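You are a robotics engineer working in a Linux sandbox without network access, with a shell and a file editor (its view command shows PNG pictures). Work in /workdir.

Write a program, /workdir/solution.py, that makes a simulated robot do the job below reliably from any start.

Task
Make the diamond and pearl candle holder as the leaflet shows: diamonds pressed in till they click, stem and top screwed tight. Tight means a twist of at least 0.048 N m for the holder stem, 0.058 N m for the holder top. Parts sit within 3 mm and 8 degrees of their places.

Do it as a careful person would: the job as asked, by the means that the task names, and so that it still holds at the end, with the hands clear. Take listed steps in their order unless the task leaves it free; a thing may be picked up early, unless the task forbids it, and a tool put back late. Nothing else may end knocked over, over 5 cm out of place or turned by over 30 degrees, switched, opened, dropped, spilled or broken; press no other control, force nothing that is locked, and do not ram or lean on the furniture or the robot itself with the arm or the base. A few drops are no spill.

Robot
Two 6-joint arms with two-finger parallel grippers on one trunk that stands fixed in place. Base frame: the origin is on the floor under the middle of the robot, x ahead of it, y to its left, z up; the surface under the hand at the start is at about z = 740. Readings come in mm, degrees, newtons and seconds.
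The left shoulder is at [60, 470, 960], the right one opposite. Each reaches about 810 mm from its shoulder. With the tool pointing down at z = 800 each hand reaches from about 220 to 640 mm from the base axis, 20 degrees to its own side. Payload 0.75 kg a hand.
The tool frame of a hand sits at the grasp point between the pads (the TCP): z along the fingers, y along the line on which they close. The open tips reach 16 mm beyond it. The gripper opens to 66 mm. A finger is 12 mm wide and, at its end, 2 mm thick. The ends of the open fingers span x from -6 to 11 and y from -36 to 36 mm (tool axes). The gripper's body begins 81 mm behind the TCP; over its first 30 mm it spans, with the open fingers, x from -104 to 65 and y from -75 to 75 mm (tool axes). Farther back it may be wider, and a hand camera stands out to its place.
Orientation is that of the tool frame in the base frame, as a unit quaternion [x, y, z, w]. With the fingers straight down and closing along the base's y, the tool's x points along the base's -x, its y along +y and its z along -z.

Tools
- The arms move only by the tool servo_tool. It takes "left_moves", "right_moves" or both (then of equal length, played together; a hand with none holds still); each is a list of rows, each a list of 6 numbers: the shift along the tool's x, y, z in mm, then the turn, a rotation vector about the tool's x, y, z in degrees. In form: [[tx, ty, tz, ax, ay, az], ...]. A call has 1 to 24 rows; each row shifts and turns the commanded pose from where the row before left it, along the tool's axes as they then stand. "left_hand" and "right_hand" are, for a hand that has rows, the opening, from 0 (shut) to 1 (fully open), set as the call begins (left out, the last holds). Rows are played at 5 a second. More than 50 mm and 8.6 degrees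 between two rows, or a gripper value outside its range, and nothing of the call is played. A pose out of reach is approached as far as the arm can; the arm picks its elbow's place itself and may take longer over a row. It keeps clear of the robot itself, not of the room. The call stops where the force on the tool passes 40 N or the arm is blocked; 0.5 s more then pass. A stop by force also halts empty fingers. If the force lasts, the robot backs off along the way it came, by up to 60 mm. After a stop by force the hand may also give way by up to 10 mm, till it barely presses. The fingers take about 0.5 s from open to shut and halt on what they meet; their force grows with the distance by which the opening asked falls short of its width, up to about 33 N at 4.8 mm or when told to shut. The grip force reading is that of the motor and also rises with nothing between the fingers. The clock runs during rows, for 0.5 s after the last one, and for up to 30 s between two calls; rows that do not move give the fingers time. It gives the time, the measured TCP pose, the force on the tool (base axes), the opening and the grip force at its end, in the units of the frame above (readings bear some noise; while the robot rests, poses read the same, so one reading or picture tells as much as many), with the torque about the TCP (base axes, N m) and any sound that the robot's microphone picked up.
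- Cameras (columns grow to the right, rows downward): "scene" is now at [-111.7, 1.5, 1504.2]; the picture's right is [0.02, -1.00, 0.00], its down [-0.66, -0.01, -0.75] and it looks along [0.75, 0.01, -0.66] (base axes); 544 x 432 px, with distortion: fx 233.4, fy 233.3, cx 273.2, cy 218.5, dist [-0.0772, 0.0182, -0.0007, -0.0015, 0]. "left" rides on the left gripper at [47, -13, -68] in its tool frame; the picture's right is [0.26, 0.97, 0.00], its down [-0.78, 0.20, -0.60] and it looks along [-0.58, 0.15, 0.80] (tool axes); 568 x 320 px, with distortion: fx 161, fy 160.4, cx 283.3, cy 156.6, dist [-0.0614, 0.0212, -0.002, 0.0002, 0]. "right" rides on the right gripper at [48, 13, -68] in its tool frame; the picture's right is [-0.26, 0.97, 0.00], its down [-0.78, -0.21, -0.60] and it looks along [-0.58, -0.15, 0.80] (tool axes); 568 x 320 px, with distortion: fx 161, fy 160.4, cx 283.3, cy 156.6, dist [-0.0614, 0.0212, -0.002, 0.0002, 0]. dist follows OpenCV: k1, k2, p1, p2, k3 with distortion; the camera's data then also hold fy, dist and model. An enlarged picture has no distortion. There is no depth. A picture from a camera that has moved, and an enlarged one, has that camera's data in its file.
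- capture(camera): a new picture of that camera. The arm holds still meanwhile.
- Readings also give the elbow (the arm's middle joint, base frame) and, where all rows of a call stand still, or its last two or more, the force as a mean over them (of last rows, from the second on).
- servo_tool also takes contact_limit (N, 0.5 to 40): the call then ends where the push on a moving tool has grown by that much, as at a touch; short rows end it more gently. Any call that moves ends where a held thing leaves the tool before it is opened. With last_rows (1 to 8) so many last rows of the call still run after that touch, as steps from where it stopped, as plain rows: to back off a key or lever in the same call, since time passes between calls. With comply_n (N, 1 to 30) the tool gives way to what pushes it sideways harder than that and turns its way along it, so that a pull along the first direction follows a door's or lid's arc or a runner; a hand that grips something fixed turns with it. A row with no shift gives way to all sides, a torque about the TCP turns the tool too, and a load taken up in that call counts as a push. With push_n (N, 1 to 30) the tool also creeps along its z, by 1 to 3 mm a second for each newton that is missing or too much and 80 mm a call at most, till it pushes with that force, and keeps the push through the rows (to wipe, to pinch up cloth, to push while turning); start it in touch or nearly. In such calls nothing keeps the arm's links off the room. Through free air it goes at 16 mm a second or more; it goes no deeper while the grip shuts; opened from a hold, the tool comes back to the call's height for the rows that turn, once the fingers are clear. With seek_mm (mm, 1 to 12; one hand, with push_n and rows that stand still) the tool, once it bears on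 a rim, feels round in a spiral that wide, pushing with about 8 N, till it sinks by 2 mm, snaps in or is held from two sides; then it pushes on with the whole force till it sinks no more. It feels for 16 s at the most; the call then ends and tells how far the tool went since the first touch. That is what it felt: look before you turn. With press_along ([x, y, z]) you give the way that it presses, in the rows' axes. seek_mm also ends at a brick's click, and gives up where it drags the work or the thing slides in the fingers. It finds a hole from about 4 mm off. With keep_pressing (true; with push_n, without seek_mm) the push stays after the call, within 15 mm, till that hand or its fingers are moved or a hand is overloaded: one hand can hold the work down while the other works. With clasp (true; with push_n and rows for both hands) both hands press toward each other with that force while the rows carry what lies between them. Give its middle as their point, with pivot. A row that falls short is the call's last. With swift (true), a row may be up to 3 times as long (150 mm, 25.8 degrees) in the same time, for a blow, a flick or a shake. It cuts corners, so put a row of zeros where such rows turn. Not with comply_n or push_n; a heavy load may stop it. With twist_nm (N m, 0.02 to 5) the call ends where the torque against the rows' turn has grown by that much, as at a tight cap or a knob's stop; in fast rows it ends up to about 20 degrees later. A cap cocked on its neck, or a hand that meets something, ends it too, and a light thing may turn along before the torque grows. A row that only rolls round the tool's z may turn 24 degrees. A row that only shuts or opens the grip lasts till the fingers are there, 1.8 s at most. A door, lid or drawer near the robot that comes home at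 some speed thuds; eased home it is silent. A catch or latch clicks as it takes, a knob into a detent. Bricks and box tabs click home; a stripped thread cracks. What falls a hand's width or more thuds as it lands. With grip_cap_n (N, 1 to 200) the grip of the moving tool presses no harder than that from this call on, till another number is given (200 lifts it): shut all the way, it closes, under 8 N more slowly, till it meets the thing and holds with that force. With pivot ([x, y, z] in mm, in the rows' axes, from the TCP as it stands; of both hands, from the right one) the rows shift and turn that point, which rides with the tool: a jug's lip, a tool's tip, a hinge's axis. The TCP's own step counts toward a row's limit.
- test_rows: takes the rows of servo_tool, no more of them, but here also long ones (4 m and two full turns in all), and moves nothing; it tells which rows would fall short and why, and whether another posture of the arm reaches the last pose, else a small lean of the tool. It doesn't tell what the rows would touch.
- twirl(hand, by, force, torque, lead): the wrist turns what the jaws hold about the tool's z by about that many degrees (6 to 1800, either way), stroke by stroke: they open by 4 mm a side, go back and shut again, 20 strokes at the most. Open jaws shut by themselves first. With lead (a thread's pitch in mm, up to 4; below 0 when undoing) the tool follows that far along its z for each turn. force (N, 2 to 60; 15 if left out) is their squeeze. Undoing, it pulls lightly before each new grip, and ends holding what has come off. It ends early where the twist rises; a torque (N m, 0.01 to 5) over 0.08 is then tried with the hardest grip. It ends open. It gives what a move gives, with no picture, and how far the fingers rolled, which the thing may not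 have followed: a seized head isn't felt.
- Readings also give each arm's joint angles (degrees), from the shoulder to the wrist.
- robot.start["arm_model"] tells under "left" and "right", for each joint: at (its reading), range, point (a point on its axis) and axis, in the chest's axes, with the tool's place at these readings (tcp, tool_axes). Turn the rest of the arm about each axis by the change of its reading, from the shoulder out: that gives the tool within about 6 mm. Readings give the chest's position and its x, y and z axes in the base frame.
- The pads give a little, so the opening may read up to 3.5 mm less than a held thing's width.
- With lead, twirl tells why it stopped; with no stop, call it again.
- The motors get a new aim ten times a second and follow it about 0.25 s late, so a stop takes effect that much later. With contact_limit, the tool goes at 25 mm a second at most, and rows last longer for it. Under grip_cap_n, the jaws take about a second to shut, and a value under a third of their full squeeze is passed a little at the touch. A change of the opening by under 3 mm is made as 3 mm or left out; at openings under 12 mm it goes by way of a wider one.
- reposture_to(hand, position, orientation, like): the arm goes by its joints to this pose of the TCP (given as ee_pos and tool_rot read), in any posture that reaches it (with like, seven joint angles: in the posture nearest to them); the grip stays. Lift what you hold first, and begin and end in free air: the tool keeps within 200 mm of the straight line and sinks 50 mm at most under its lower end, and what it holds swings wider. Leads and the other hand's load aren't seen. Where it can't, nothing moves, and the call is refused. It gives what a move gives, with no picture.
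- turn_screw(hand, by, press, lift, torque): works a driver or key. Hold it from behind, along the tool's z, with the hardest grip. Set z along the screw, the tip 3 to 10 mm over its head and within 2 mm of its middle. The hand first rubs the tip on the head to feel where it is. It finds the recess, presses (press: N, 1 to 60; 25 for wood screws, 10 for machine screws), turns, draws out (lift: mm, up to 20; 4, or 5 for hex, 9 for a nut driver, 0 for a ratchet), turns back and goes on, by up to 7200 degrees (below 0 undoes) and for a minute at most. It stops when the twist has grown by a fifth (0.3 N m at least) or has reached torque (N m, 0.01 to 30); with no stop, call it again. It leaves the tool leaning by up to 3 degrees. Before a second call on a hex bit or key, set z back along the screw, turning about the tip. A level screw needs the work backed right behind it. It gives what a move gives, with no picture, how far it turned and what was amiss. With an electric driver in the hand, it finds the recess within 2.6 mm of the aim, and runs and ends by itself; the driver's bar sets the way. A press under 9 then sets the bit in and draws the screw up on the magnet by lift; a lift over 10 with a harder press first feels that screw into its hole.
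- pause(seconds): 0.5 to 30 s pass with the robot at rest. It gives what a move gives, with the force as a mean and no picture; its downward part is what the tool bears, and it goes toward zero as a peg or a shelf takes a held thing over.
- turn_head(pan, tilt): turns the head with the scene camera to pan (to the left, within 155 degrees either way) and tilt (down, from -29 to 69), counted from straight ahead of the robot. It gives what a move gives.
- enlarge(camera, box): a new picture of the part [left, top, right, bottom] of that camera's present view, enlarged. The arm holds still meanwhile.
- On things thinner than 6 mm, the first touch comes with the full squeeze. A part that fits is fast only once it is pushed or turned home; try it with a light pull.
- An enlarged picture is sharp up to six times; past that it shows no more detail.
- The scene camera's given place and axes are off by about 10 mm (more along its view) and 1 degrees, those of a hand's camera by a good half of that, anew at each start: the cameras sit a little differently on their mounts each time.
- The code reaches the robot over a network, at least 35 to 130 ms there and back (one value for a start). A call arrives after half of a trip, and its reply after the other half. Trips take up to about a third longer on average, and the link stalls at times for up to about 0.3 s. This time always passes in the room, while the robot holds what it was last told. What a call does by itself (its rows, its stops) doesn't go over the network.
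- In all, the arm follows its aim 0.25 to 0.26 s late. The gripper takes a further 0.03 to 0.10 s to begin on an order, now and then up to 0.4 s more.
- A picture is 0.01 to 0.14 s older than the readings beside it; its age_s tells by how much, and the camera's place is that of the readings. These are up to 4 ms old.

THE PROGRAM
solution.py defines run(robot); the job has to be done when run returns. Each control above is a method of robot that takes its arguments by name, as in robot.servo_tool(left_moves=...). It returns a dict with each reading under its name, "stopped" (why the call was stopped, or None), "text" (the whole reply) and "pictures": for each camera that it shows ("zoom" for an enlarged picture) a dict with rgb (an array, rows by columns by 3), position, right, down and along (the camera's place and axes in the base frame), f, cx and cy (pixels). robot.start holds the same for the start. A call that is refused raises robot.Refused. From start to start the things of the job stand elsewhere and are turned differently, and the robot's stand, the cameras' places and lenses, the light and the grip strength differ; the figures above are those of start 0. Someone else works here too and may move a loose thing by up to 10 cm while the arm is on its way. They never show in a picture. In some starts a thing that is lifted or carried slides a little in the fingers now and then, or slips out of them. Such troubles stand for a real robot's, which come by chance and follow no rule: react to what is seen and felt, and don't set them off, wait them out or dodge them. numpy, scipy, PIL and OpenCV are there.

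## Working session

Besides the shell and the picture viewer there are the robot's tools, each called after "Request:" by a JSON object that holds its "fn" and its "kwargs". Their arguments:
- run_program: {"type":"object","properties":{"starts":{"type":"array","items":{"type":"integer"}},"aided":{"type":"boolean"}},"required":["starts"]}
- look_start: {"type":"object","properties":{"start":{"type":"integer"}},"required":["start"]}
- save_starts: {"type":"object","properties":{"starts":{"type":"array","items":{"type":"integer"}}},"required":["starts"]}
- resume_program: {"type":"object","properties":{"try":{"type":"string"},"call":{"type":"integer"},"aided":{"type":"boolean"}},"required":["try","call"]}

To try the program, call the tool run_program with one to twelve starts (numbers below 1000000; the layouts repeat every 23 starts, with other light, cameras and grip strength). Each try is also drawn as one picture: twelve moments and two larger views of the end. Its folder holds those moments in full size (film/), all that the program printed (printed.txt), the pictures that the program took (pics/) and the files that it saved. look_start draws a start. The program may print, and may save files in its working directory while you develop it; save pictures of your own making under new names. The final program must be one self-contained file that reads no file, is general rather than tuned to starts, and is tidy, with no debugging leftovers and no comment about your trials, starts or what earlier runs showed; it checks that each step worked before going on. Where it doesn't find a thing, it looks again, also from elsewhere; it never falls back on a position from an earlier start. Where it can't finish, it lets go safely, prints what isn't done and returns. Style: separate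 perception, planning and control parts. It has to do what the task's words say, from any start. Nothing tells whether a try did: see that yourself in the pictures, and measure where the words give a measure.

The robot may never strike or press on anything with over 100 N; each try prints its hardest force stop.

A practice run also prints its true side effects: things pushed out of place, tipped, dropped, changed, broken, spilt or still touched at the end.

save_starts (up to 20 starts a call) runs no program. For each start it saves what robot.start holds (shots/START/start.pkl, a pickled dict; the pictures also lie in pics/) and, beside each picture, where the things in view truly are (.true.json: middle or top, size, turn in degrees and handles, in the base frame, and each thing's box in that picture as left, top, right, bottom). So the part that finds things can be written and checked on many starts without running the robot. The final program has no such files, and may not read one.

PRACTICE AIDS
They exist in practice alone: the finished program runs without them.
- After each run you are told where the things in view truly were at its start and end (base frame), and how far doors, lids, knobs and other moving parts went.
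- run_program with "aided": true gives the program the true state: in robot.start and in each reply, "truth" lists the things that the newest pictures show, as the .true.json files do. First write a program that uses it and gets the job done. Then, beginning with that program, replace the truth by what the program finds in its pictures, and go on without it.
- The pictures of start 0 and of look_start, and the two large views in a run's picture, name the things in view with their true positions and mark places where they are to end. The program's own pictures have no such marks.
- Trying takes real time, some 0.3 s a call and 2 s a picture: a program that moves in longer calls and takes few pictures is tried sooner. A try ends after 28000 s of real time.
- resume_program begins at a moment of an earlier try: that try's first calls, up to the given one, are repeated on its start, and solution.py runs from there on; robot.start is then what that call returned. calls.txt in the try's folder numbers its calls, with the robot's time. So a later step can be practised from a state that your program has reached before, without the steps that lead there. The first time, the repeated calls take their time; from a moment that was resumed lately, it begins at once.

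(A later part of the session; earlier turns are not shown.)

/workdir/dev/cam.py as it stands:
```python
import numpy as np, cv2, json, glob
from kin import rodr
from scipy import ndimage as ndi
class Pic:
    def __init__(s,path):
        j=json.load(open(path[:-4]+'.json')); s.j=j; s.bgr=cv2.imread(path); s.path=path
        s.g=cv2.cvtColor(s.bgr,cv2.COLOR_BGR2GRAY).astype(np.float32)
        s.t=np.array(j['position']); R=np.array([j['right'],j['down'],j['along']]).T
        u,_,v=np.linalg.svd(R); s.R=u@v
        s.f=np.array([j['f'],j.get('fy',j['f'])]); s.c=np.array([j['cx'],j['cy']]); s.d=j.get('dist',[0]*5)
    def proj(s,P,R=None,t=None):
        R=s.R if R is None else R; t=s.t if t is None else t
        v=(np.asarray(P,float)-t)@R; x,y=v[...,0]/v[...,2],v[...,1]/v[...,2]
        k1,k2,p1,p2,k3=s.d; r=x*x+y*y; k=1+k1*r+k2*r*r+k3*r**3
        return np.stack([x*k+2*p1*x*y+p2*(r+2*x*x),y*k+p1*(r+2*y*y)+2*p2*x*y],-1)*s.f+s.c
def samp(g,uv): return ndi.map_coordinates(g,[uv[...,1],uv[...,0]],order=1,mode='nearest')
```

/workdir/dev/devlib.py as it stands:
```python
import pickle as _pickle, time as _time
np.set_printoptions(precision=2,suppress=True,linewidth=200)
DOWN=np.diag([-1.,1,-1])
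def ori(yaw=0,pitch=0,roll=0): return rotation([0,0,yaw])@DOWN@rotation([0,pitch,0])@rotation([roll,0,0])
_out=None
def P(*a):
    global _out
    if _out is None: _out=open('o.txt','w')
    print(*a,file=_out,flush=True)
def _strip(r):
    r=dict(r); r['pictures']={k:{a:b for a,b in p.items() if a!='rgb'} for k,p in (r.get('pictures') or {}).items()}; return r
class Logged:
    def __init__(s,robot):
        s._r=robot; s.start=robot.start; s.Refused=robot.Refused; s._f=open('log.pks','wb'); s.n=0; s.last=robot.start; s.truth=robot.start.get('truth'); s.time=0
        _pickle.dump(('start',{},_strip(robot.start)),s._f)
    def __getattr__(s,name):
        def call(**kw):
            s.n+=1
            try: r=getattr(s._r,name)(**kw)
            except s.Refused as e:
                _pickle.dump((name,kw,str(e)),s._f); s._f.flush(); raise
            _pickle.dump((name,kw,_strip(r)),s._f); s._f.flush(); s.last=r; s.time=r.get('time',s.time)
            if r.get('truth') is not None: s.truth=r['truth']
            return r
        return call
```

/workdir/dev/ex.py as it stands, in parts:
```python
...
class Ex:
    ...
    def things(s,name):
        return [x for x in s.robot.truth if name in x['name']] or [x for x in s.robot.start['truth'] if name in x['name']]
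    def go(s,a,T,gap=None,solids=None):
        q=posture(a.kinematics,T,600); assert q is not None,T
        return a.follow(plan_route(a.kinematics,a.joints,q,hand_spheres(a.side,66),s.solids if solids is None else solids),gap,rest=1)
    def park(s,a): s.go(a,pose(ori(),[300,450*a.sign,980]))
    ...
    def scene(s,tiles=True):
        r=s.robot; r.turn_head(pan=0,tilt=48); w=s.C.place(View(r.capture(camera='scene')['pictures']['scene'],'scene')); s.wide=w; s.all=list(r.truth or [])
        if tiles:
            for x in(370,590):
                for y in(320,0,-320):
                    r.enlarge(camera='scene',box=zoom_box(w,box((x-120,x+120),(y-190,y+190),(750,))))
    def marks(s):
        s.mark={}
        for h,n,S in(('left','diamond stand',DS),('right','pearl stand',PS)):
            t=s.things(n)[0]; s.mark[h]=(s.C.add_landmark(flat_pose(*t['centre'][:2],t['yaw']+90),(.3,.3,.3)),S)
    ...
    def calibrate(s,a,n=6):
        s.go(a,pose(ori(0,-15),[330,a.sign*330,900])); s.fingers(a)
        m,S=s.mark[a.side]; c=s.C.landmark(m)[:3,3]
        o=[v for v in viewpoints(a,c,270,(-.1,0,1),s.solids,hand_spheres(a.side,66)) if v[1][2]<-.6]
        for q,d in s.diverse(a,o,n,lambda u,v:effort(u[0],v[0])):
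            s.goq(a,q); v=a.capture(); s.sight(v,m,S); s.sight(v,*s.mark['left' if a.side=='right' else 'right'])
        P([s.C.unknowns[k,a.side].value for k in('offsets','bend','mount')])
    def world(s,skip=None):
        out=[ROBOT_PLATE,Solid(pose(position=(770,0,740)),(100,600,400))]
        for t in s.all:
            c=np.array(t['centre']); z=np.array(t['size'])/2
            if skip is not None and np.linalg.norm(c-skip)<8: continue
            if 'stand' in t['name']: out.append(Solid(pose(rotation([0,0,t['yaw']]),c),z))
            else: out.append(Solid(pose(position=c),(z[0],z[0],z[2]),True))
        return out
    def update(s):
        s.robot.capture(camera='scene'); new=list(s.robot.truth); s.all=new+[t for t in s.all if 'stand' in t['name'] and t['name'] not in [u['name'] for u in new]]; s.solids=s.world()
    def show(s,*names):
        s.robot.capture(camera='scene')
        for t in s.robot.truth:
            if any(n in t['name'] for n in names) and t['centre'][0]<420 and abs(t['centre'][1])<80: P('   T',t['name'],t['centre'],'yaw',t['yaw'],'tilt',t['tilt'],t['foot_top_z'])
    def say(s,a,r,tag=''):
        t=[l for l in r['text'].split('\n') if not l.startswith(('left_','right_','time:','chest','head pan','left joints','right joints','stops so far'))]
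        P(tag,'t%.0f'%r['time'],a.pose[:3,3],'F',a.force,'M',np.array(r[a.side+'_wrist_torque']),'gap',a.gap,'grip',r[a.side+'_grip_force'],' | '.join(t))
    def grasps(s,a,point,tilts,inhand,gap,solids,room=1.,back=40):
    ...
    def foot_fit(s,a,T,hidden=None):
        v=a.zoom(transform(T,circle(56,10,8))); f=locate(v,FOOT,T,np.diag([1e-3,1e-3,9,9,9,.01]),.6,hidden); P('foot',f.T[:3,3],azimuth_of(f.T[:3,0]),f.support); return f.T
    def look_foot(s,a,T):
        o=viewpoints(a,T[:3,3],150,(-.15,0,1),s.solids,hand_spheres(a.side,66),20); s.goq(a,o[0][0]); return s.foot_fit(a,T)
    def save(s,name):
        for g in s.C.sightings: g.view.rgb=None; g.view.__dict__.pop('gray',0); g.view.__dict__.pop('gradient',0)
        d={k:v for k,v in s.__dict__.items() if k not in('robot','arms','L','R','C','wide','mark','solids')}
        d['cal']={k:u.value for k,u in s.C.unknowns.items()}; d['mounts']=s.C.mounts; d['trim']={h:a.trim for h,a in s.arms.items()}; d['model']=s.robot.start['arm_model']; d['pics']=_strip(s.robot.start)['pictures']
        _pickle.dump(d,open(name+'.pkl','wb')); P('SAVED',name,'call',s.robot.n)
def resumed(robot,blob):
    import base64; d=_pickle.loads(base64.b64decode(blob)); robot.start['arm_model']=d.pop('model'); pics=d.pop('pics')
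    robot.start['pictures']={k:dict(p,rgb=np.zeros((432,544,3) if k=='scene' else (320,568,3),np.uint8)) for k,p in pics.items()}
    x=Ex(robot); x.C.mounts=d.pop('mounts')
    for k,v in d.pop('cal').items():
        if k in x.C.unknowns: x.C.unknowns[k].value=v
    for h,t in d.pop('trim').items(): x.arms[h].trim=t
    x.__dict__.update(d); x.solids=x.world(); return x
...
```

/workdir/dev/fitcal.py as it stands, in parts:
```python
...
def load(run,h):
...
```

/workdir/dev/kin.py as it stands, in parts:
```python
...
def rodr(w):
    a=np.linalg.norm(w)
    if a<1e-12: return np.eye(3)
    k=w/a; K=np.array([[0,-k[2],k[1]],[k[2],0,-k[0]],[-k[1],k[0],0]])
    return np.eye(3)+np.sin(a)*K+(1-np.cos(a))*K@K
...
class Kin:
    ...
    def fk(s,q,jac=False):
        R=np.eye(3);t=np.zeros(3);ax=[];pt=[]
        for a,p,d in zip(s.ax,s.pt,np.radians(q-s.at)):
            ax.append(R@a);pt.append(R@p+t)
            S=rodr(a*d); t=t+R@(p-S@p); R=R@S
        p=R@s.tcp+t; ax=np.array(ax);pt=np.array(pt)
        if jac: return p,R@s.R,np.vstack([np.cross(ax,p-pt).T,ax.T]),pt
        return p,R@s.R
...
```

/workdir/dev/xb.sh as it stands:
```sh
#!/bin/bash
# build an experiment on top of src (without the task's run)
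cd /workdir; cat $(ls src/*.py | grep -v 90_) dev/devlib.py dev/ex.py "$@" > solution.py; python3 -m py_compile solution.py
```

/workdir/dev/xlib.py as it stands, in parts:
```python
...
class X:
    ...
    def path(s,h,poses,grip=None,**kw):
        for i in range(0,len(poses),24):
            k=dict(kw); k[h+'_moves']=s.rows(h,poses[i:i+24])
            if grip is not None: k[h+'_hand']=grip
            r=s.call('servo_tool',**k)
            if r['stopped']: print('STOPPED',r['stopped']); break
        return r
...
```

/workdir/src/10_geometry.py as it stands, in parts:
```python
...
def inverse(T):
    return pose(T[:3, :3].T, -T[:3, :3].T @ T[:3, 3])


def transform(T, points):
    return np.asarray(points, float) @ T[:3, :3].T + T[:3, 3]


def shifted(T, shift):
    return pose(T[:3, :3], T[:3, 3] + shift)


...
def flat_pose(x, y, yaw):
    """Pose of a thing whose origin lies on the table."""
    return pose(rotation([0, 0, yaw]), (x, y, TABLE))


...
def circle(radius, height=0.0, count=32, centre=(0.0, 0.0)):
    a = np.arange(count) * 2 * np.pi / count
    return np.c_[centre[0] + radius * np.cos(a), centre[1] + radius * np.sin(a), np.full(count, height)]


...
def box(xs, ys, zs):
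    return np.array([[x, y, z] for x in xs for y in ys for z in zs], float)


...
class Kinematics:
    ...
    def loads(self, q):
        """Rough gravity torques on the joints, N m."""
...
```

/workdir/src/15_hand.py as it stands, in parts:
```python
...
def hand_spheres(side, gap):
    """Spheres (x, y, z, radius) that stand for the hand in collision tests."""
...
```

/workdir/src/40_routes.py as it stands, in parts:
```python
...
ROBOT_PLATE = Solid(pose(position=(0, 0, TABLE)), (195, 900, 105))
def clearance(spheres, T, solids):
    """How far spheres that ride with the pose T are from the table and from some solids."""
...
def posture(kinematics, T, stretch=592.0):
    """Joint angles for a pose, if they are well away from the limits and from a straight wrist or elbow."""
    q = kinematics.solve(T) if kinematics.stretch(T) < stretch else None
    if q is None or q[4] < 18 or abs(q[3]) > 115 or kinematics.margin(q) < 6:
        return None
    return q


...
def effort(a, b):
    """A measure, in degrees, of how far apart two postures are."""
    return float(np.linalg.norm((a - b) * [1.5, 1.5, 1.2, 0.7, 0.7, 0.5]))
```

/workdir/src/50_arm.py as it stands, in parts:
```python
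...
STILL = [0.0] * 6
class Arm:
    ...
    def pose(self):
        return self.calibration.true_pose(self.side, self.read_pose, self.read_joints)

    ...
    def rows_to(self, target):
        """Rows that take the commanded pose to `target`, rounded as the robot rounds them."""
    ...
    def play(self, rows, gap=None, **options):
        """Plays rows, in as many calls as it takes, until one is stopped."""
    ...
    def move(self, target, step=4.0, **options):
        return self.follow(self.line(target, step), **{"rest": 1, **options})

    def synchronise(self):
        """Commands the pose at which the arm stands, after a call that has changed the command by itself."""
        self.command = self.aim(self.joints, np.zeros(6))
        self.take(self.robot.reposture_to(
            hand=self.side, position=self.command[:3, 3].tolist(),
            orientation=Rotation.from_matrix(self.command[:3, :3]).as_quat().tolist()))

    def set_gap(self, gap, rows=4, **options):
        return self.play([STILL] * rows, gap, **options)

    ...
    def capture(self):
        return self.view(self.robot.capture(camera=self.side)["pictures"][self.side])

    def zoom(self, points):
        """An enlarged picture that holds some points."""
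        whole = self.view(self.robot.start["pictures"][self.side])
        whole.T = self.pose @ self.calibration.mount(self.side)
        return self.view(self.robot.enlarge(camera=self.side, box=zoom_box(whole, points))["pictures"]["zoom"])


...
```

```bash
cd /workdir
python3 - <<'EOF'
p='/workdir/dev/ex.py'; s=open(p).read()
s=s.replace("def resumed(robot,blob):\n    import base64; d=_pickle.loads(base64.b64decode(blob));","def resumed(robot,file):\n    d=_pickle.load(open('/workdir/runs/'+file,'rb'));")
open(p,'w').write(s)
EOF
cat > dev/e7.py <<'EOF'
def run(robot):
    x=Ex(robot); r=x.robot; L,R=x.L,x.R
    for a in(L,R): x.park(a)
    x.scene(False); x.marks(); t=x.things('foot')[0]; F=flat_pose(*t['centre'][:2],t['yaw'])
    x.calibrate(L,6); x.park(L); x.calibrate(R,6); x.solids=x.world()
    F=x.look_foot(R,F); x.F=F; x.save('s0')
    G=x.grasps(R,F[:3,3]+Z*14.5,(0,10,-10,20,-20,30,-30,40,-40),np.array([4,0,12.5]),28,x.world(np.array(t['centre'])))
    x.go(R,shifted(G,Z*35),28); F2=x.foot_fit(R,F); G=shifted(G,F2[:3,3]-F[:3,3]); F=F2; x.say(R,R.move(shifted(G,Z*10))); x.say(R,R.move(G,3),'down'); P(G[:3,3])
    x.say(R,R.set_gap(0,5),'shut'); held=inverse(R.pose)@F
    x.say(R,R.move(shifted(G,Z*45),6,rest=4),'lift'); R.zoom(transform(R.pose@held,circle(56,10,8))); r.capture(camera='scene'); P(x.things('foot'))
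    if R.gap<5: return
    best=None
    for yaw in range(0,360,10):
        T=flat_pose(360,0,yaw)@inverse(held); q=posture(R.kinematics,T)
        if q is not None and clearance(hand_spheres('right',28),T,[ROBOT_PLATE])>5 and (best is None or effort(q,R.joints)<best[0]): best=effort(q,R.joints),T,yaw
    G=best[1]; x.say(R,R.move(shifted(G,Z*45),20),'carry'); x.say(R,R.move(shifted(G,Z*8)));
    x.say(R,R.move(shifted(G,-Z*2),3),'down'); P(G[:3,3],best[2]); x.say(R,R.set_gap(28),'open'); R.move(shifted(R.pose,Z*50),10); x.park(R); x.update(); x.show('foot')
    x.F=F=x.look_foot(L,flat_pose(360,0,best[2])); x.save('s1')
    d=min([t for t in x.all if 'diamond' in t['name'] and t['tilt']==0 and 'stand' not in t['name']],key=lambda t:np.linalg.norm(np.array(t['centre'])-L.kinematics.shoulder)); c=np.array(d['centre'])
    G=x.grasps(L,c+Z*3.5,(0,10,-10,20,-20),np.array([3.5,0,8]),34,x.world(c))
    x.go(L,shifted(G,Z*35),34); L.zoom(circle(18,c[2],8,c[:2])); L.move(shifted(G,Z*10)); x.say(L,L.move(G,3),'down'); P(G[:3,3])
    x.say(L,L.set_gap(0,5),'shut'); held=inverse(L.pose)@pose(position=c+Z*3.5); held[1,3]=0; P('held',held[:3,3])
    x.say(L,L.move(shifted(G,Z*45),6,rest=4),'lift'); L.zoom(transform(L.pose@held,box(*[(-16,16)]*3)))
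    S=max(transform(F,circle(31,18+6+10.5,6)),key=lambda p:p[1]); G=x.grasps(L,S,(0,),held[:3,3],30,[ROBOT_PLATE])
    x.go(L,shifted(G,Z*30)); x.foot_fit(L,F); L.move(shifted(G,Z*8)); x.say(L,L.move(G,3),'above'); P(G[:3,3])
    for k in range(1,30):
        rep=L.play(L.rows_to(shifted(L.command,-Z*1))+[STILL]*3); x.say(L,rep,k)
        if k%5==0: x.show('diamond','foot')
        if 'click' in rep['text'] or rep['stopped']: break
    x.show('diamond','foot'); L.synchronise(); L.set_gap(32); L.move(shifted(L.pose,Z*50),10); x.show('diamond','foot'); x.foot_fit(L,F); x.update(); x.save('s2')
EOF
dev/xb.sh dev/e7.py
```

```text
(no output)
```

Request:
{"fn": "run_program", "kwargs": {"starts": [2], "aided": true}}

```text
start 2: the program ran to its end; ended at 169 s after 112 calls; force stops 1, the hardest at 40 N; side effects: none; picture: runs/013_start2/film.png
truly, at the start (base frame, mm): holder foot middle [556.0, -10.0, 749.0], turned 133.0 degrees; large white pearl middle [495.0, -126.0, 751.0], turned 15.0 degrees; large pink pearl middle [600.0, -304.0, 762.0], turned 150.0 degrees; large white pearl middle [443.0, -329.0, 762.0], turned -2.0 degrees; pearl band middle [531.0, -312.0, 759.0], turned 88.0 degrees; votive candle middle [510.0, -379.0, 767.0], turned -112.0 degrees; large diamond middle [518.0, 331.0, 750.0], turned 153.0 degrees; large diamond middle [465.0, 170.0, 761.0], turned -90.0 degrees; large diamond middle [465.0, 118.0, 761.0], turned -90.0 degrees; large diamond middle [533.0, 278.0, 750.0], turned -50.0 degrees; large diamond middle [382.0, 137.0, 750.0], turned 90.0 degrees; large diamond middle [515.0, 118.0, 761.0], turned -90.0 degrees; holder stem middle [575.0, 170.0, 793.0], turned -90.0 degrees; holder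 top middle [593.0, -195.0, 776.0], turned -90.0 degrees; pearl stand middle [535.0, -250.0, 750.0], turned -90.0 degrees; diamond stand middle [520.0, 170.0, 747.0], turned -90.0 degrees
truly, at the end (base frame, mm): holder foot middle [360.0, -1.0, 749.0], turned 90.0 degrees; large white pearl middle [495.0, -126.0, 751.0], turned 15.0 degrees; large pink pearl middle [600.0, -304.0, 762.0], turned 150.0 degrees; large white pearl middle [443.0, -329.0, 762.0], turned -2.0 degrees; pearl band middle [531.0, -312.0, 759.0], turned 88.0 degrees; votive candle middle [510.0, -379.0, 767.0], turned -112.0 degrees; large diamond middle [518.0, 331.0, 750.0], turned 153.0 degrees; large diamond middle [370.0, 17.0, 760.0], turned -113.0 degrees; large diamond middle [466.0, 119.0, 761.0], turned -91.0 degrees; large diamond middle [533.0, 278.0, 750.0], turned -50.0 degrees; large diamond middle [382.0, 137.0, 750.0], turned 90.0 degrees; large diamond middle [516.0, 119.0, 761.0], turned -89.0 degrees; holder stem middle [576.0, 171.0, 793.0], turned -90.0 degrees; holder top middle [593.0, -195.0, 776.0], turned -90.0 degrees; diamond stand middle [521.0, 171.0, 747.0], turned -90.0 degrees; pearl stand middle [535.0, -250.0, 750.0], turned -90.0 degrees
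```

```bash
cd /workdir; grep -v landmark runs/013_start2/o.txt
```

```text
fingers sup 0.93 n 241 [-0.78 -0.14 -0.07  0.44  5.06  0.44]
[array([-1.15, -0.56,  0.39,  3.15, -0.83,  3.35]), array([ 0.  , -0.04,  0.16,  0.4 , -0.27,  0.  ]), array([-0.6 ,  0.18,  0.4 , -4.91, -2.25, -1.19])]
fingers sup 0.79 n 251 [ 0.13 -0.54 -0.33 -0.85  1.1  -0.27]
[array([-1.34, -1.34,  0.47,  4.13, -0.79, -6.85]), array([ 0.  ,  0.07,  0.11,  0.02, -0.11,  0.  ]), array([ 0.01,  0.24, -0.31, -1.24,  1.06,  0.65])]
foot [557.62  -9.91 740.02] 133.28004410977675 0.6706834361451158
SAVED s0 call 41
grasp (30, 210, 9.370539802939334)
foot [557.69  -9.16 740.02] 133.3061331964285 0.7516042259743387
 t81 [550.19 -12.36 773.33] F [-11.5 -13.    3.3] M [ 0.18 -0.06  0.08] gap 28.1 grip 0.1 
down t83 [550.37 -12.88 765.13] F [-5.7 -6.7  4.1] M [-0.14  0.25 -0.08] gap 28.1 grip 0.0 
[549.28 -14.02 763.35]
shut t84 [550.48 -12.99 764.76] F [-7.73 -8.48  4.11] M [ 0.1  -0.04  0.06] gap 17.1 grip 32.9 
lift t87 [542.56 -20.24 765.3 ] F [-5.1 -6.  -0.3] M [ 0.07  0.08 -0.01] gap 16.7 grip 33.1 stopped in row 8 (right hand): the force on the tool passed its limit at 40 N (the readings are from after the stop); the commanded pose is now the measured one
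[{'name': 'holder foot', 'centre': [548.0, -17.0, 749.0], 'size': [100.0, 100.0, 18.0], 'yaw': 136.0, 'tilt': 0, 'foot_top_z': [740.0, 758.0]}]
carry t90 [347.6    1.3  803.05] F [ -5.1 -15.2  -2.1] M [ 0.19 -0.07  0.19] gap 16.3 grip 32.8 
 t93 [352.56   4.09 770.34] F [ 1.   4.2 -1.4] M [-0.2   0.13 -0.18] gap 16.3 grip 33.4 
down t94 [353.3    3.12 765.11] F [ -3.6 -10.1   3.1] M [-0.26  0.21 -0.21] gap 16.3 grip 32.9 
[352.46   3.5  764.69] 80
open t96 [354.23   3.87 765.24] F [-2.93 -7.23  2.33] M [-0.12  0.1  -0.13] gap 28.1 grip 0.0 
   T holder foot [360.0, -1.0, 749.0] yaw 89.0 tilt 0 [740.0, 758.0]
foot [363.38  -2.77 741.26] 86.19334761018321 0.32493986160035343
SAVED s1 call 60
grasp (0, 0, 2.2999999999999545)
down t113 [466.65 170.41 774.8 ] F [-1.8  0.9  9.4] M [-0.09  0.23  0.01] gap 33.8 grip 0.1 
[468.5 170.  772.5]
shut t115 [467.6  168.58 774.68] F [-1.99  0.91  8.8 ] M [-0.22 -0.21 -0.08] gap 19.8 grip 32.7 
held [ 2.64  0.   10.17]
lift t118 [468.05 168.9  817.03] F [ 1.13 -0.88 -5.16] M [-0.14 -0.16 -0.01] gap 19.8 grip 33.0 
grasp (0, 340, 30.208545469930527)
foot [362.05  -2.91 741.85] 87.64797808792196 0.32997680141293684
above t123 [368.85  27.53 785.77] F [ 1.8 -2.4  2. ] M [0.14 0.21 0.04] gap 19.8 grip 33.2 
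[367.92  27.28 785.91]
1 t124 [368.78  27.65 785.37] F [-2.89  4.61  4.6 ] M [0.02 0.13 0.04] gap 19.8 grip 32.8 
2 t126 [368.99  27.36 785.28] F [-0.99  1.46  6.65] M [0.15 0.2  0.02] gap 19.8 grip 33.1 
3 t127 [369.37  27.28 785.37] F [-0.06 -0.21  8.07] M [0.14 0.23 0.07] gap 19.8 grip 33.1 
4 t129 [369.45  26.94 785.37] F [-1.49  2.41  8.08] M [0.13 0.17 0.05] gap 19.8 grip 33.3 
5 t130 [369.65  26.75 785.37] F [-3.07  4.57  8.93] M [0.15 0.19 0.  ] gap 19.8 grip 33.1 
   T holder foot [360.0, -1.0, 749.0] yaw 89.0 tilt 0 [740.0, 758.0]
   T large diamond [368.0, 29.0, 772.0] yaw -110.0 tilt 7 [757.0, 787.0]
6 t132 [369.88  26.47 785.37] F [-4.25  6.53  9.72] M [0.17 0.23 0.04] gap 19.8 grip 33.5 
7 t133 [370.21  26.21 785.38] F [-5.16  8.3  11.2 ] M [0.12 0.17 0.06] gap 19.8 grip 32.9 
8 t134 [370.21  25.93 785.23] F [-4.46  7.06 10.44] M [0.16 0.21 0.  ] gap 19.8 grip 33.0 
9 t136 [370.97  25.08 785.34] F [-2.45  4.   12.19] M [0.17 0.22 0.06] gap 19.8 grip 33.1 
10 t137 [371.28  24.69 785.25] F [-0.89  1.38 13.01] M [0.14 0.25 0.04] gap 19.8 grip 33.1 
   T holder foot [360.0, -1.0, 749.0] yaw 89.0 tilt 0 [740.0, 758.0]
   T large diamond [370.0, 26.0, 772.0] yaw -110.0 tilt 7 [757.0, 787.0]
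11 t138 [372.05  24.14 785.19] F [-1.45  2.84 12.5 ] M [0.16 0.27 0.06] gap 19.8 grip 32.9 
12 t140 [373.03  25.93 778.98] F [-0.79  2.67  8.49] M [0.04 0.08 0.05] gap 19.8 grip 33.2 
13 t141 [373.53  25.93 778.72] F [-0.72  2.32  9.02] M [ 0.01  0.13 -0.03] gap 19.8 grip 32.9 
14 t143 [373.51  25.92 778.72] F [ 0.58  0.12 10.36] M [ 0.04  0.18 -0.04] gap 19.8 grip 33.2 
15 t144 [374.37  25.75 777.2 ] F [1.07 0.81 9.62] M [0.1  0.18 0.03] gap 19.8 grip 33.0 
   T holder foot [360.0, -1.0, 749.0] yaw 90.0 tilt 0 [740.0, 758.0]
   T large diamond [373.0, 27.0, 764.0] yaw -109.0 tilt 6 [749.0, 779.0]
16 t146 [374.97  25.75 776.74] F [-0.29  2.79  8.42] M [0.11 0.19 0.07] gap 19.8 grip 33.4 
17 t147 [375.75  25.8  776.51] F [1.48 0.51 8.23] M [0.07 0.2  0.07] gap 19.8 grip 32.9 
18 t148 [375.97  25.61 776.32] F [-0.49  2.71 10.74] M [-0.03 -0.02  0.02] gap 19.8 grip 33.2 
19 t150 [375.98  25.51 776.32] F [-1.37  3.7  11.75] M [0.02 0.05 0.02] gap 19.8 grip 33.1 
20 t151 [375.85  25.25 776.33] F [-1.65  4.02 12.81] M [0.08 0.08 0.02] gap 19.8 grip 33.0 
   T holder foot [360.0, -1.0, 749.0] yaw 90.0 tilt 0 [740.0, 758.0]
   T large diamond [374.0, 27.0, 763.0] yaw -109.0 tilt 6 [748.0, 778.0]
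21 t153 [375.49  24.81 776.26] F [-2.48  4.77 14.28] M [0.15 0.12 0.04] gap 19.8 grip 33.6 
22 t154 [375.36  24.58 776.22] F [-2.17  4.76 14.21] M [0.14 0.09 0.01] gap 19.8 grip 33.2 
23 t155 [375.59  24.08 776.04] F [-2.79  4.68 15.16] M [0.16 0.11 0.04] gap 19.8 grip 33.0 
24 t157 [376.05  23.63 776.15] F [-3.87  6.42 16.76] M [0.13 0.15 0.03] gap 19.8 grip 33.3 
25 t158 [376.27  23.24 776.16] F [-0.98  2.02 17.07] M [0.17 0.14 0.  ] gap 19.8 grip 33.1 
   T holder foot [360.0, -1.0, 749.0] yaw 90.0 tilt 0 [740.0, 758.0]
   T large diamond [374.0, 25.0, 763.0] yaw -109.0 tilt 6 [748.0, 778.0]
26 t160 [376.13  22.87 776.17] F [-3.29  5.28 17.86] M [ 0.18  0.14 -0.01] gap 19.8 grip 33.0 
27 t161 [376.91  22.16 776.17] F [-4.97  7.89 20.04] M [0.21 0.15 0.03] gap 19.8 grip 33.5 
28 t162 [376.82  21.62 775.9 ] F [-1.55  3.24 20.84] M [0.14 0.17 0.03] gap 19.8 grip 33.0 
29 t164 [376.64  21.34 775.86] F [-4.59  7.53 21.52] M [0.11 0.12 0.  ] gap 19.8 grip 32.9 
   T holder foot [360.0, -1.0, 749.0] yaw 90.0 tilt 0 [740.0, 758.0]
   T large diamond [375.0, 23.0, 763.0] yaw -109.0 tilt 6 [748.0, 778.0]
   T holder foot [360.0, -1.0, 749.0] yaw 90.0 tilt 0 [740.0, 758.0]
   T large diamond [370.0, 17.0, 760.0] yaw -113.0 tilt 49 [742.0, 778.0]
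foot [361.1   -2.68 744.75] 89.70602842123246 0.6437138673662316
SAVED s2 call 112
```

```bash
cd /workdir; cat dev/cam.py; cat > dev/fit3.py <<'EOF'
import sys; sys.path.insert(0,'/workdir/dev')
from fitcal import *
res=pickle.load(open('/tmp/cal.pkl','rb'))
def model(K,p,x):
    a,A,J,pt=K.fk(p.q,True); ax=J[3:].T
    cs=[(1,(pt[1]+pt[2])/2,.8),(2,(pt[2]+pt[4])/2,.9),(5,pt[4]*.55+a*.45,.9)]
    tau=np.array([sum(m*np.cross(c-pt[j],[0,0,-9.8])@ax[j]/1000 for k,c,m in cs if k>=j) for j in range(6)])
    q=p.q+x[0:6]+np.r_[0,x[6],x[7],x[8],x[9],0]*tau+x[22:28]/100*p.q+np.r_[0,0,0,x[28],x[29],0]*np.tanh(tau/.1)
    b,B=K.fk(q); Rc=A.T@p.R; tc=A.T@(p.t-a)
    return B@Rc@rodr(np.radians(x[10:13])),b+B@(tc+x[13:16])+[0,0,x[21]]
b=list(range(16))
sets={'base':b,'+f':b+[16],'+edge':b+[17],'+f+edge':b+[16,17],'+f+edge+c+k':b+[16,17,18,19,20],'+edge+scale':b+[17]+list(range(22,28)),'+edge+play':b+[17,28,29],'all':b+[16,17,18,19,20,21]+list(range(22,30))}
for key,(K,ps) in res.items():
    print(key,'dist',np.array([np.linalg.norm(p.t-p.ob[0].mean(0)) for p in ps]).round())
    for nm,idx in sets.items():
        def full(y): x=np.zeros(30); x[idx]=y; return x
        def rs(y,ps):
            x=full(y); out=[]
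            for p in ps:
                u=p.proj(p.ob[0],*model(K,p,x)); d=u-[283,157]; u=u+d*(x[16]+x[20]*(d**2).sum(1)[:,None]/161**2)/100+x[18:20]
                out.append(((u-p.ob[1])*p.ob[2]).sum(1)+x[17])
            return out
        f=lambda y:np.r_[np.concatenate(rs(y,ps)),y*.05]
        y=least_squares(f,np.zeros(len(idx)),loss='soft_l1',f_scale=1,max_nfev=12).x
        y=least_squares(f,y,loss='cauchy',f_scale=.3,max_nfev=12).x
        x=full(y); e=np.abs(np.concatenate(rs(y,ps)))
        print('%-14s'%nm,'%.3f'%np.median(e),'off',x[:6],'sag',x[6:10],'mt',x[13:16],'f,edge',x[16:18],*([x[18:]] if len(idx)>18 else []),flush=True)
EOF
timeout 500 python3 dev/fit3.py
```

```text
import numpy as np, cv2, json, glob
from kin import rodr
from scipy import ndimage as ndi
class Pic:
        j=json.load(open(path[:-4]+'.json')); s.j=j; s.bgr=cv2.imread(path); s.path=path
        s.g=cv2.cvtColor(s.bgr,cv2.COLOR_BGR2GRAY).astype(np.float32)
        s.t=np.array(j['position']); R=np.array([j['right'],j['down'],j['along']]).T
        u,_,v=np.linalg.svd(R); s.R=u@v
        s.f=np.array([j['f'],j.get('fy',j['f'])]); s.c=np.array([j['cx'],j['cy']]); s.d=j.get('dist',[0]*5)
    def proj(s,P,R=None,t=None):
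        R=s.R if R is None else R; t=s.t if t is None else t
        v=(np.asarray(P,float)-t)@R; x,y=v[...,0]/v[...,2],v[...,1]/v[...,2]
        k1,k2,p1,p2,k3=s.d; r=x*x+y*y; k=1+k1*r+k2*r*r+k3*r**3
        return np.stack([x*k+2*p1*x*y+p2*(r+2*x*x),y*k+p1*(r+2*y*y)+2*p2*x*y],-1)*s.f+s.c
def samp(g,uv): return ndi.map_coordinates(g,[uv[...,1],uv[...,0]],order=1,mode='nearest')
('005_start2', 'left') dist [252. 218. 224. 211. 205. 240. 199. 239. 213. 243. 240. 203. 230. 217. 239. 230. 227. 210. 235. 216. 209. 218.]
base           0.101 off [-1.23 -1.85  1.45  3.1  -0.73 -5.53] sag [ 0.08 -0.07  0.74  0.05] mt [ -2.54 -13.62   4.52] f,edge [0. 0.]
+f             0.101 off [-1.23 -1.84  1.44  3.1  -0.73 -5.23] sag [ 0.08 -0.07  0.73  0.05] mt [ -2.42 -13.36   4.55] f,edge [-0.06  0.  ]
+edge          0.101 off [-1.22 -1.76  1.39  3.1  -0.73 -4.67] sag [ 0.07 -0.06  0.68 -0.01] mt [ -2.18 -12.86   4.51] f,edge [ 0.  -0.1]
+f+edge        0.101 off [-1.22 -1.74  1.36  3.09 -0.74 -4.87] sag [ 0.07 -0.05  0.67 -0.04] mt [ -2.21 -13.03   4.41] f,edge [ 0.22 -0.19]
+f+edge+c+k    0.092 off [-1.23 -1.49  1.45  3.12 -0.74 -0.26] sag [ 0.07 -0.1   0.41 -0.17] mt [-0.79 -9.12  4.13] f,edge [-0.86  0.22] [-0.48 -1.4   0.04  0.    0.    0.    0.    0.    0.    0.    0.    0.  ]
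+edge+scale    0.094 off [-1.54 -0.71  1.99  3.07 -0.55  1.73] sag [-0.18 -0.19 -1.06  0.51] mt [ 0.29 -7.78  6.87] f,edge [0.   0.04] [ 0.    0.    0.    0.    0.93  2.21 -0.04 -2.18 -0.06 -0.01  0.    0.  ]
+edge+play     0.096 off [-1.22 -1.83  1.47  3.1  -0.78 -2.08] sag [ 0.08 -0.06  0.27  0.63] mt [ -1.12 -10.89   4.38] f,edge [ 0.   -0.07] [ 0.    0.    0.    0.    0.    0.    0.    0.    0.    0.    0.06 -0.12]
all            0.079 off [-1.5  -1.16  2.42  3.1  -0.33  4.17] sag [-0.05 -0.28 -1.33  0.6 ] mt [ 0.8  -5.73  5.33] f,edge [-0.44  0.14] [-0.56 -0.85  0.01 -1.06  0.78  0.9  -0.3  -1.67 -0.36 -0.    0.05 -0.09]
('005_start2', 'right') dist [237. 231. 211. 221. 240. 205. 234. 189. 215. 222. 201. 207. 201. 252. 207. 210. 250. 199. 232. 245. 247. 214.]
base           0.126 off [-1.51 -1.11  0.96  4.15 -0.57  1.41] sag [ 0.07 -0.09  0.36 -0.49] mt [ 0.49 -8.51 -0.31] f,edge [0. 0.]
+f             0.125 off [-1.51 -1.01  0.88  4.16 -0.54  1.93] sag [ 0.06 -0.08  0.32 -0.53] mt [ 1.01 -8.96 -0.91] f,edge [0.3 0. ]
+edge          0.126 off [-1.51 -1.1   0.95  4.15 -0.56  1.41] sag [ 0.07 -0.09  0.35 -0.49] mt [ 0.55 -8.51 -0.39] f,edge [0.   0.02]
+f+edge        0.124 off [-1.51 -1.01  0.84  4.15 -0.54  0.65] sag [ 0.06 -0.07  0.34 -0.51] mt [ 0.99 -7.88 -0.87] f,edge [ 0.6  -0.18]
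+f+edge+c+k    0.115 off [-1.5  -1.02  0.95  4.16 -0.57  2.2 ] sag [ 0.06 -0.09  0.3  -0.57] mt [ 0.55 -9.25 -0.18] f,edge [-0.2   0.16] [-0.54 -0.58 -0.15  0.    0.    0.    0.    0.    0.    0.    0.    0.  ]
+edge+scale    0.123 off [-1.72 -2.12  0.98  4.12 -0.01  8.14] sag [ 0.15 -0.16 -1.39 -0.58] mt [  0.77 -14.04   2.52] f,edge [0.   0.18] [ 0.    0.    0.    0.    0.83 -0.1   0.29 -2.4  -0.33 -0.    0.    0.  ]
+edge+play     0.126 off [-1.51 -1.09  0.92  4.16 -0.52  0.9 ] sag [ 0.07 -0.09  0.31 -0.54] mt [ 0.59 -8.15 -0.35] f,edge [0.   0.03] [0.   0.   0.   0.   0.   0.   0.   0.   0.   0.   0.01 0.02]
all            0.106 off [-1.44 -0.72  2.85  4.13  0.37  7.04] sag [-0.07 -0.33 -0.42 -1.29] mt [  0.42 -13.03  -3.8 ] f,edge [ 0.58 -0.33] [-0.41  0.23 -0.25 -8.75 -0.11  0.27 -1.12 -0.07 -0.96 -0.05  0.03  0.02]
('005_start7', 'left') dist [259. 221. 233. 215. 209. 249. 210. 245. 217. 246. 242. 215. 235. 225. 246. 236. 232. 217. 234. 229. 212. 228.]
base           0.105 off [ 2.19 -0.94 -0.61 -4.62 -1.32  2.17] sag [0.05 0.24 0.87 0.09] mt [-9.71 -0.05 12.02] f,edge [0. 0.]
+f             0.105 off [ 2.19 -0.91 -0.67 -4.62 -1.32  2.08] sag [0.05 0.26 0.85 0.07] mt [-9.8  -0.05 12.02] f,edge [-0.11  0.  ]
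+edge          0.101 off [ 2.18 -0.84 -0.92 -4.61 -1.35  3.13] sag [ 0.04  0.33  0.82 -0.01] mt [-9.67  0.77 12.25] f,edge [ 0.   -0.22]
+f+edge        0.096 off [ 2.17 -0.88 -0.94 -4.59 -1.35  3.97] sag [0.04 0.34 0.86 0.  ] mt [-9.34  1.24 12.4 ] f,edge [ 0.45 -0.4 ]
+f+edge+c+k    0.085 off [ 2.19 -0.47 -1.18 -4.64 -1.37  1.51] sag [ 0.03  0.36  0.48 -0.21] mt [-10.45   0.02  11.48] f,edge [-0.69  0.07] [-0.53 -1.13 -0.2   0.    0.    0.    0.    0.    0.    0.    0.    0.  ]
+edge+scale    0.096 off [ 1.98 -1.13 -0.28 -4.59 -1.62  2.73] sag [0.02 0.14 0.93 0.43] mt [-9.76  0.39 13.63] f,edge [ 0.   -0.07] [ 0.    0.    0.    0.    0.64  0.62  0.3   0.29  0.42 -0.05  0.    0.  ]
+edge+play     0.100 off [ 2.18 -0.88 -0.86 -4.61 -1.36  3.37] sag [0.04 0.32 0.93 0.06] mt [-9.67  0.94 12.38] f,edge [ 0.   -0.22] [ 0.    0.    0.    0.    0.    0.    0.    0.    0.    0.   -0.01 -0.01]
all            0.082 off [ 2.04 -1.16  0.06 -4.62 -1.71  0.15] sag [0.07 0.05 1.39 0.15] mt [-11.04  -0.95  13.6 ] f,edge [-1.13  0.38] [-0.41 -1.86  0.01  0.29  0.48  0.09  0.24  0.9   0.43 -0.02 -0.02  0.02]
('005_start7', 'right') dist [234. 227. 209. 222. 235. 199. 237. 188. 215. 227. 198. 202. 202. 254. 204. 209. 248. 199. 231. 241. 246. 200.]
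base           0.168 off [-1.17  0.21  0.53  2.19  1.63  2.12] sag [-0.02 -0.26 -0.45  0.27] mt [-4.07  2.64 10.01] f,edge [0. 0.]
+f             0.163 off [-1.16  0.22  0.47  2.16  1.59  1.1 ] sag [-0.02 -0.24 -0.48  0.26] mt [-4.68  3.38 10.48] f,edge [-0.48  0.  ]
+edge          0.159 off [-1.15  0.28  0.27  2.13  1.58  0.06] sag [-0.02 -0.19 -0.48  0.25] mt [-4.66  4.21 10.51] f,edge [ 0.   -0.34]
+f+edge        0.160 off [-1.14  0.3   0.28  2.13  1.59  1.71] sag [-0.02 -0.19 -0.49  0.25] mt [-4.19  2.96 10.44] f,edge [ 0.   -0.34]
+f+edge+c+k    0.148 off [-1.15  0.27  0.37  2.14  1.57 -1.54] sag [-0.02 -0.21 -0.49  0.22] mt [-5.03  5.11 10.46] f,edge [-0.25 -0.19] [-0.62 -0.41  0.22  0.    0.    0.    0.    0.    0.    0.    0.    0.  ]
+edge+scale    0.151 off [-0.98  1.87 -0.73  2.15  1.45 -2.83] sag [-0.22  0.14  1.23 -0.19] mt [-5.62  6.34  7.91] f,edge [ 0.   -0.45] [ 0.    0.    0.    0.   -0.65  1.01 -0.25  2.37 -0.15 -0.07  0.    0.  ]
+edge+play     0.157 off [-1.15  0.27  0.24  2.14  1.53  0.97] sag [-0.02 -0.17 -0.39 -0.08] mt [-4.49  3.6  10.36] f,edge [ 0.   -0.35] [ 0.    0.    0.    0.    0.    0.    0.    0.    0.    0.   -0.03  0.04]
all            0.134 off [-0.87  2.02 -0.95  2.17  0.93 -0.5 ] sag [-0.21  0.19  2.45 -0.31] mt [-4.41  4.13  5.26] f,edge [ 0.36 -0.61] [-0.81  0.29  0.29  0.02 -1.07  0.9  -0.11  3.95  0.24 -0.08 -0.03 -0.01]
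```

```bash
cd /workdir && wc -l src/* dev/* && ls runs
```

```text
   15 src/00_head.py
  175 src/10_geometry.py
   54 src/15_hand.py
  274 src/20_vision.py
  138 src/25_calibration.py
  118 src/40_routes.py
  137 src/50_arm.py
   16 dev/cam.py
   25 dev/devlib.py
   28 dev/e1.py
   27 dev/e2.py
   22 dev/e3.py
   36 dev/e4.py
   20 dev/e5.py
   17 dev/e6.py
   30 dev/e7.py
   20 dev/e8.py
   98 dev/ex.py
   28 dev/fit2.py
   27 dev/fit3.py
   54 dev/fitcal.py
   30 dev/kin.py
   83 dev/lib.py
    2 dev/mk.sh
   20 dev/t1.py
   37 dev/t2.py
   10 dev/t3.py
   34 dev/t4.py
   13 dev/t5.py
    4 dev/t6.py
   13 dev/tile.py
    3 dev/xb.sh
   48 dev/xlib.py
 1656 total
002_start0
003_start0
004_start0
005_start2
005_start7
006_start2
007_start2
008_start2
009_start11
009_start2
009_start3
010_start2
010_start3
010_start7
011_start2
012_start2
013_start2
```

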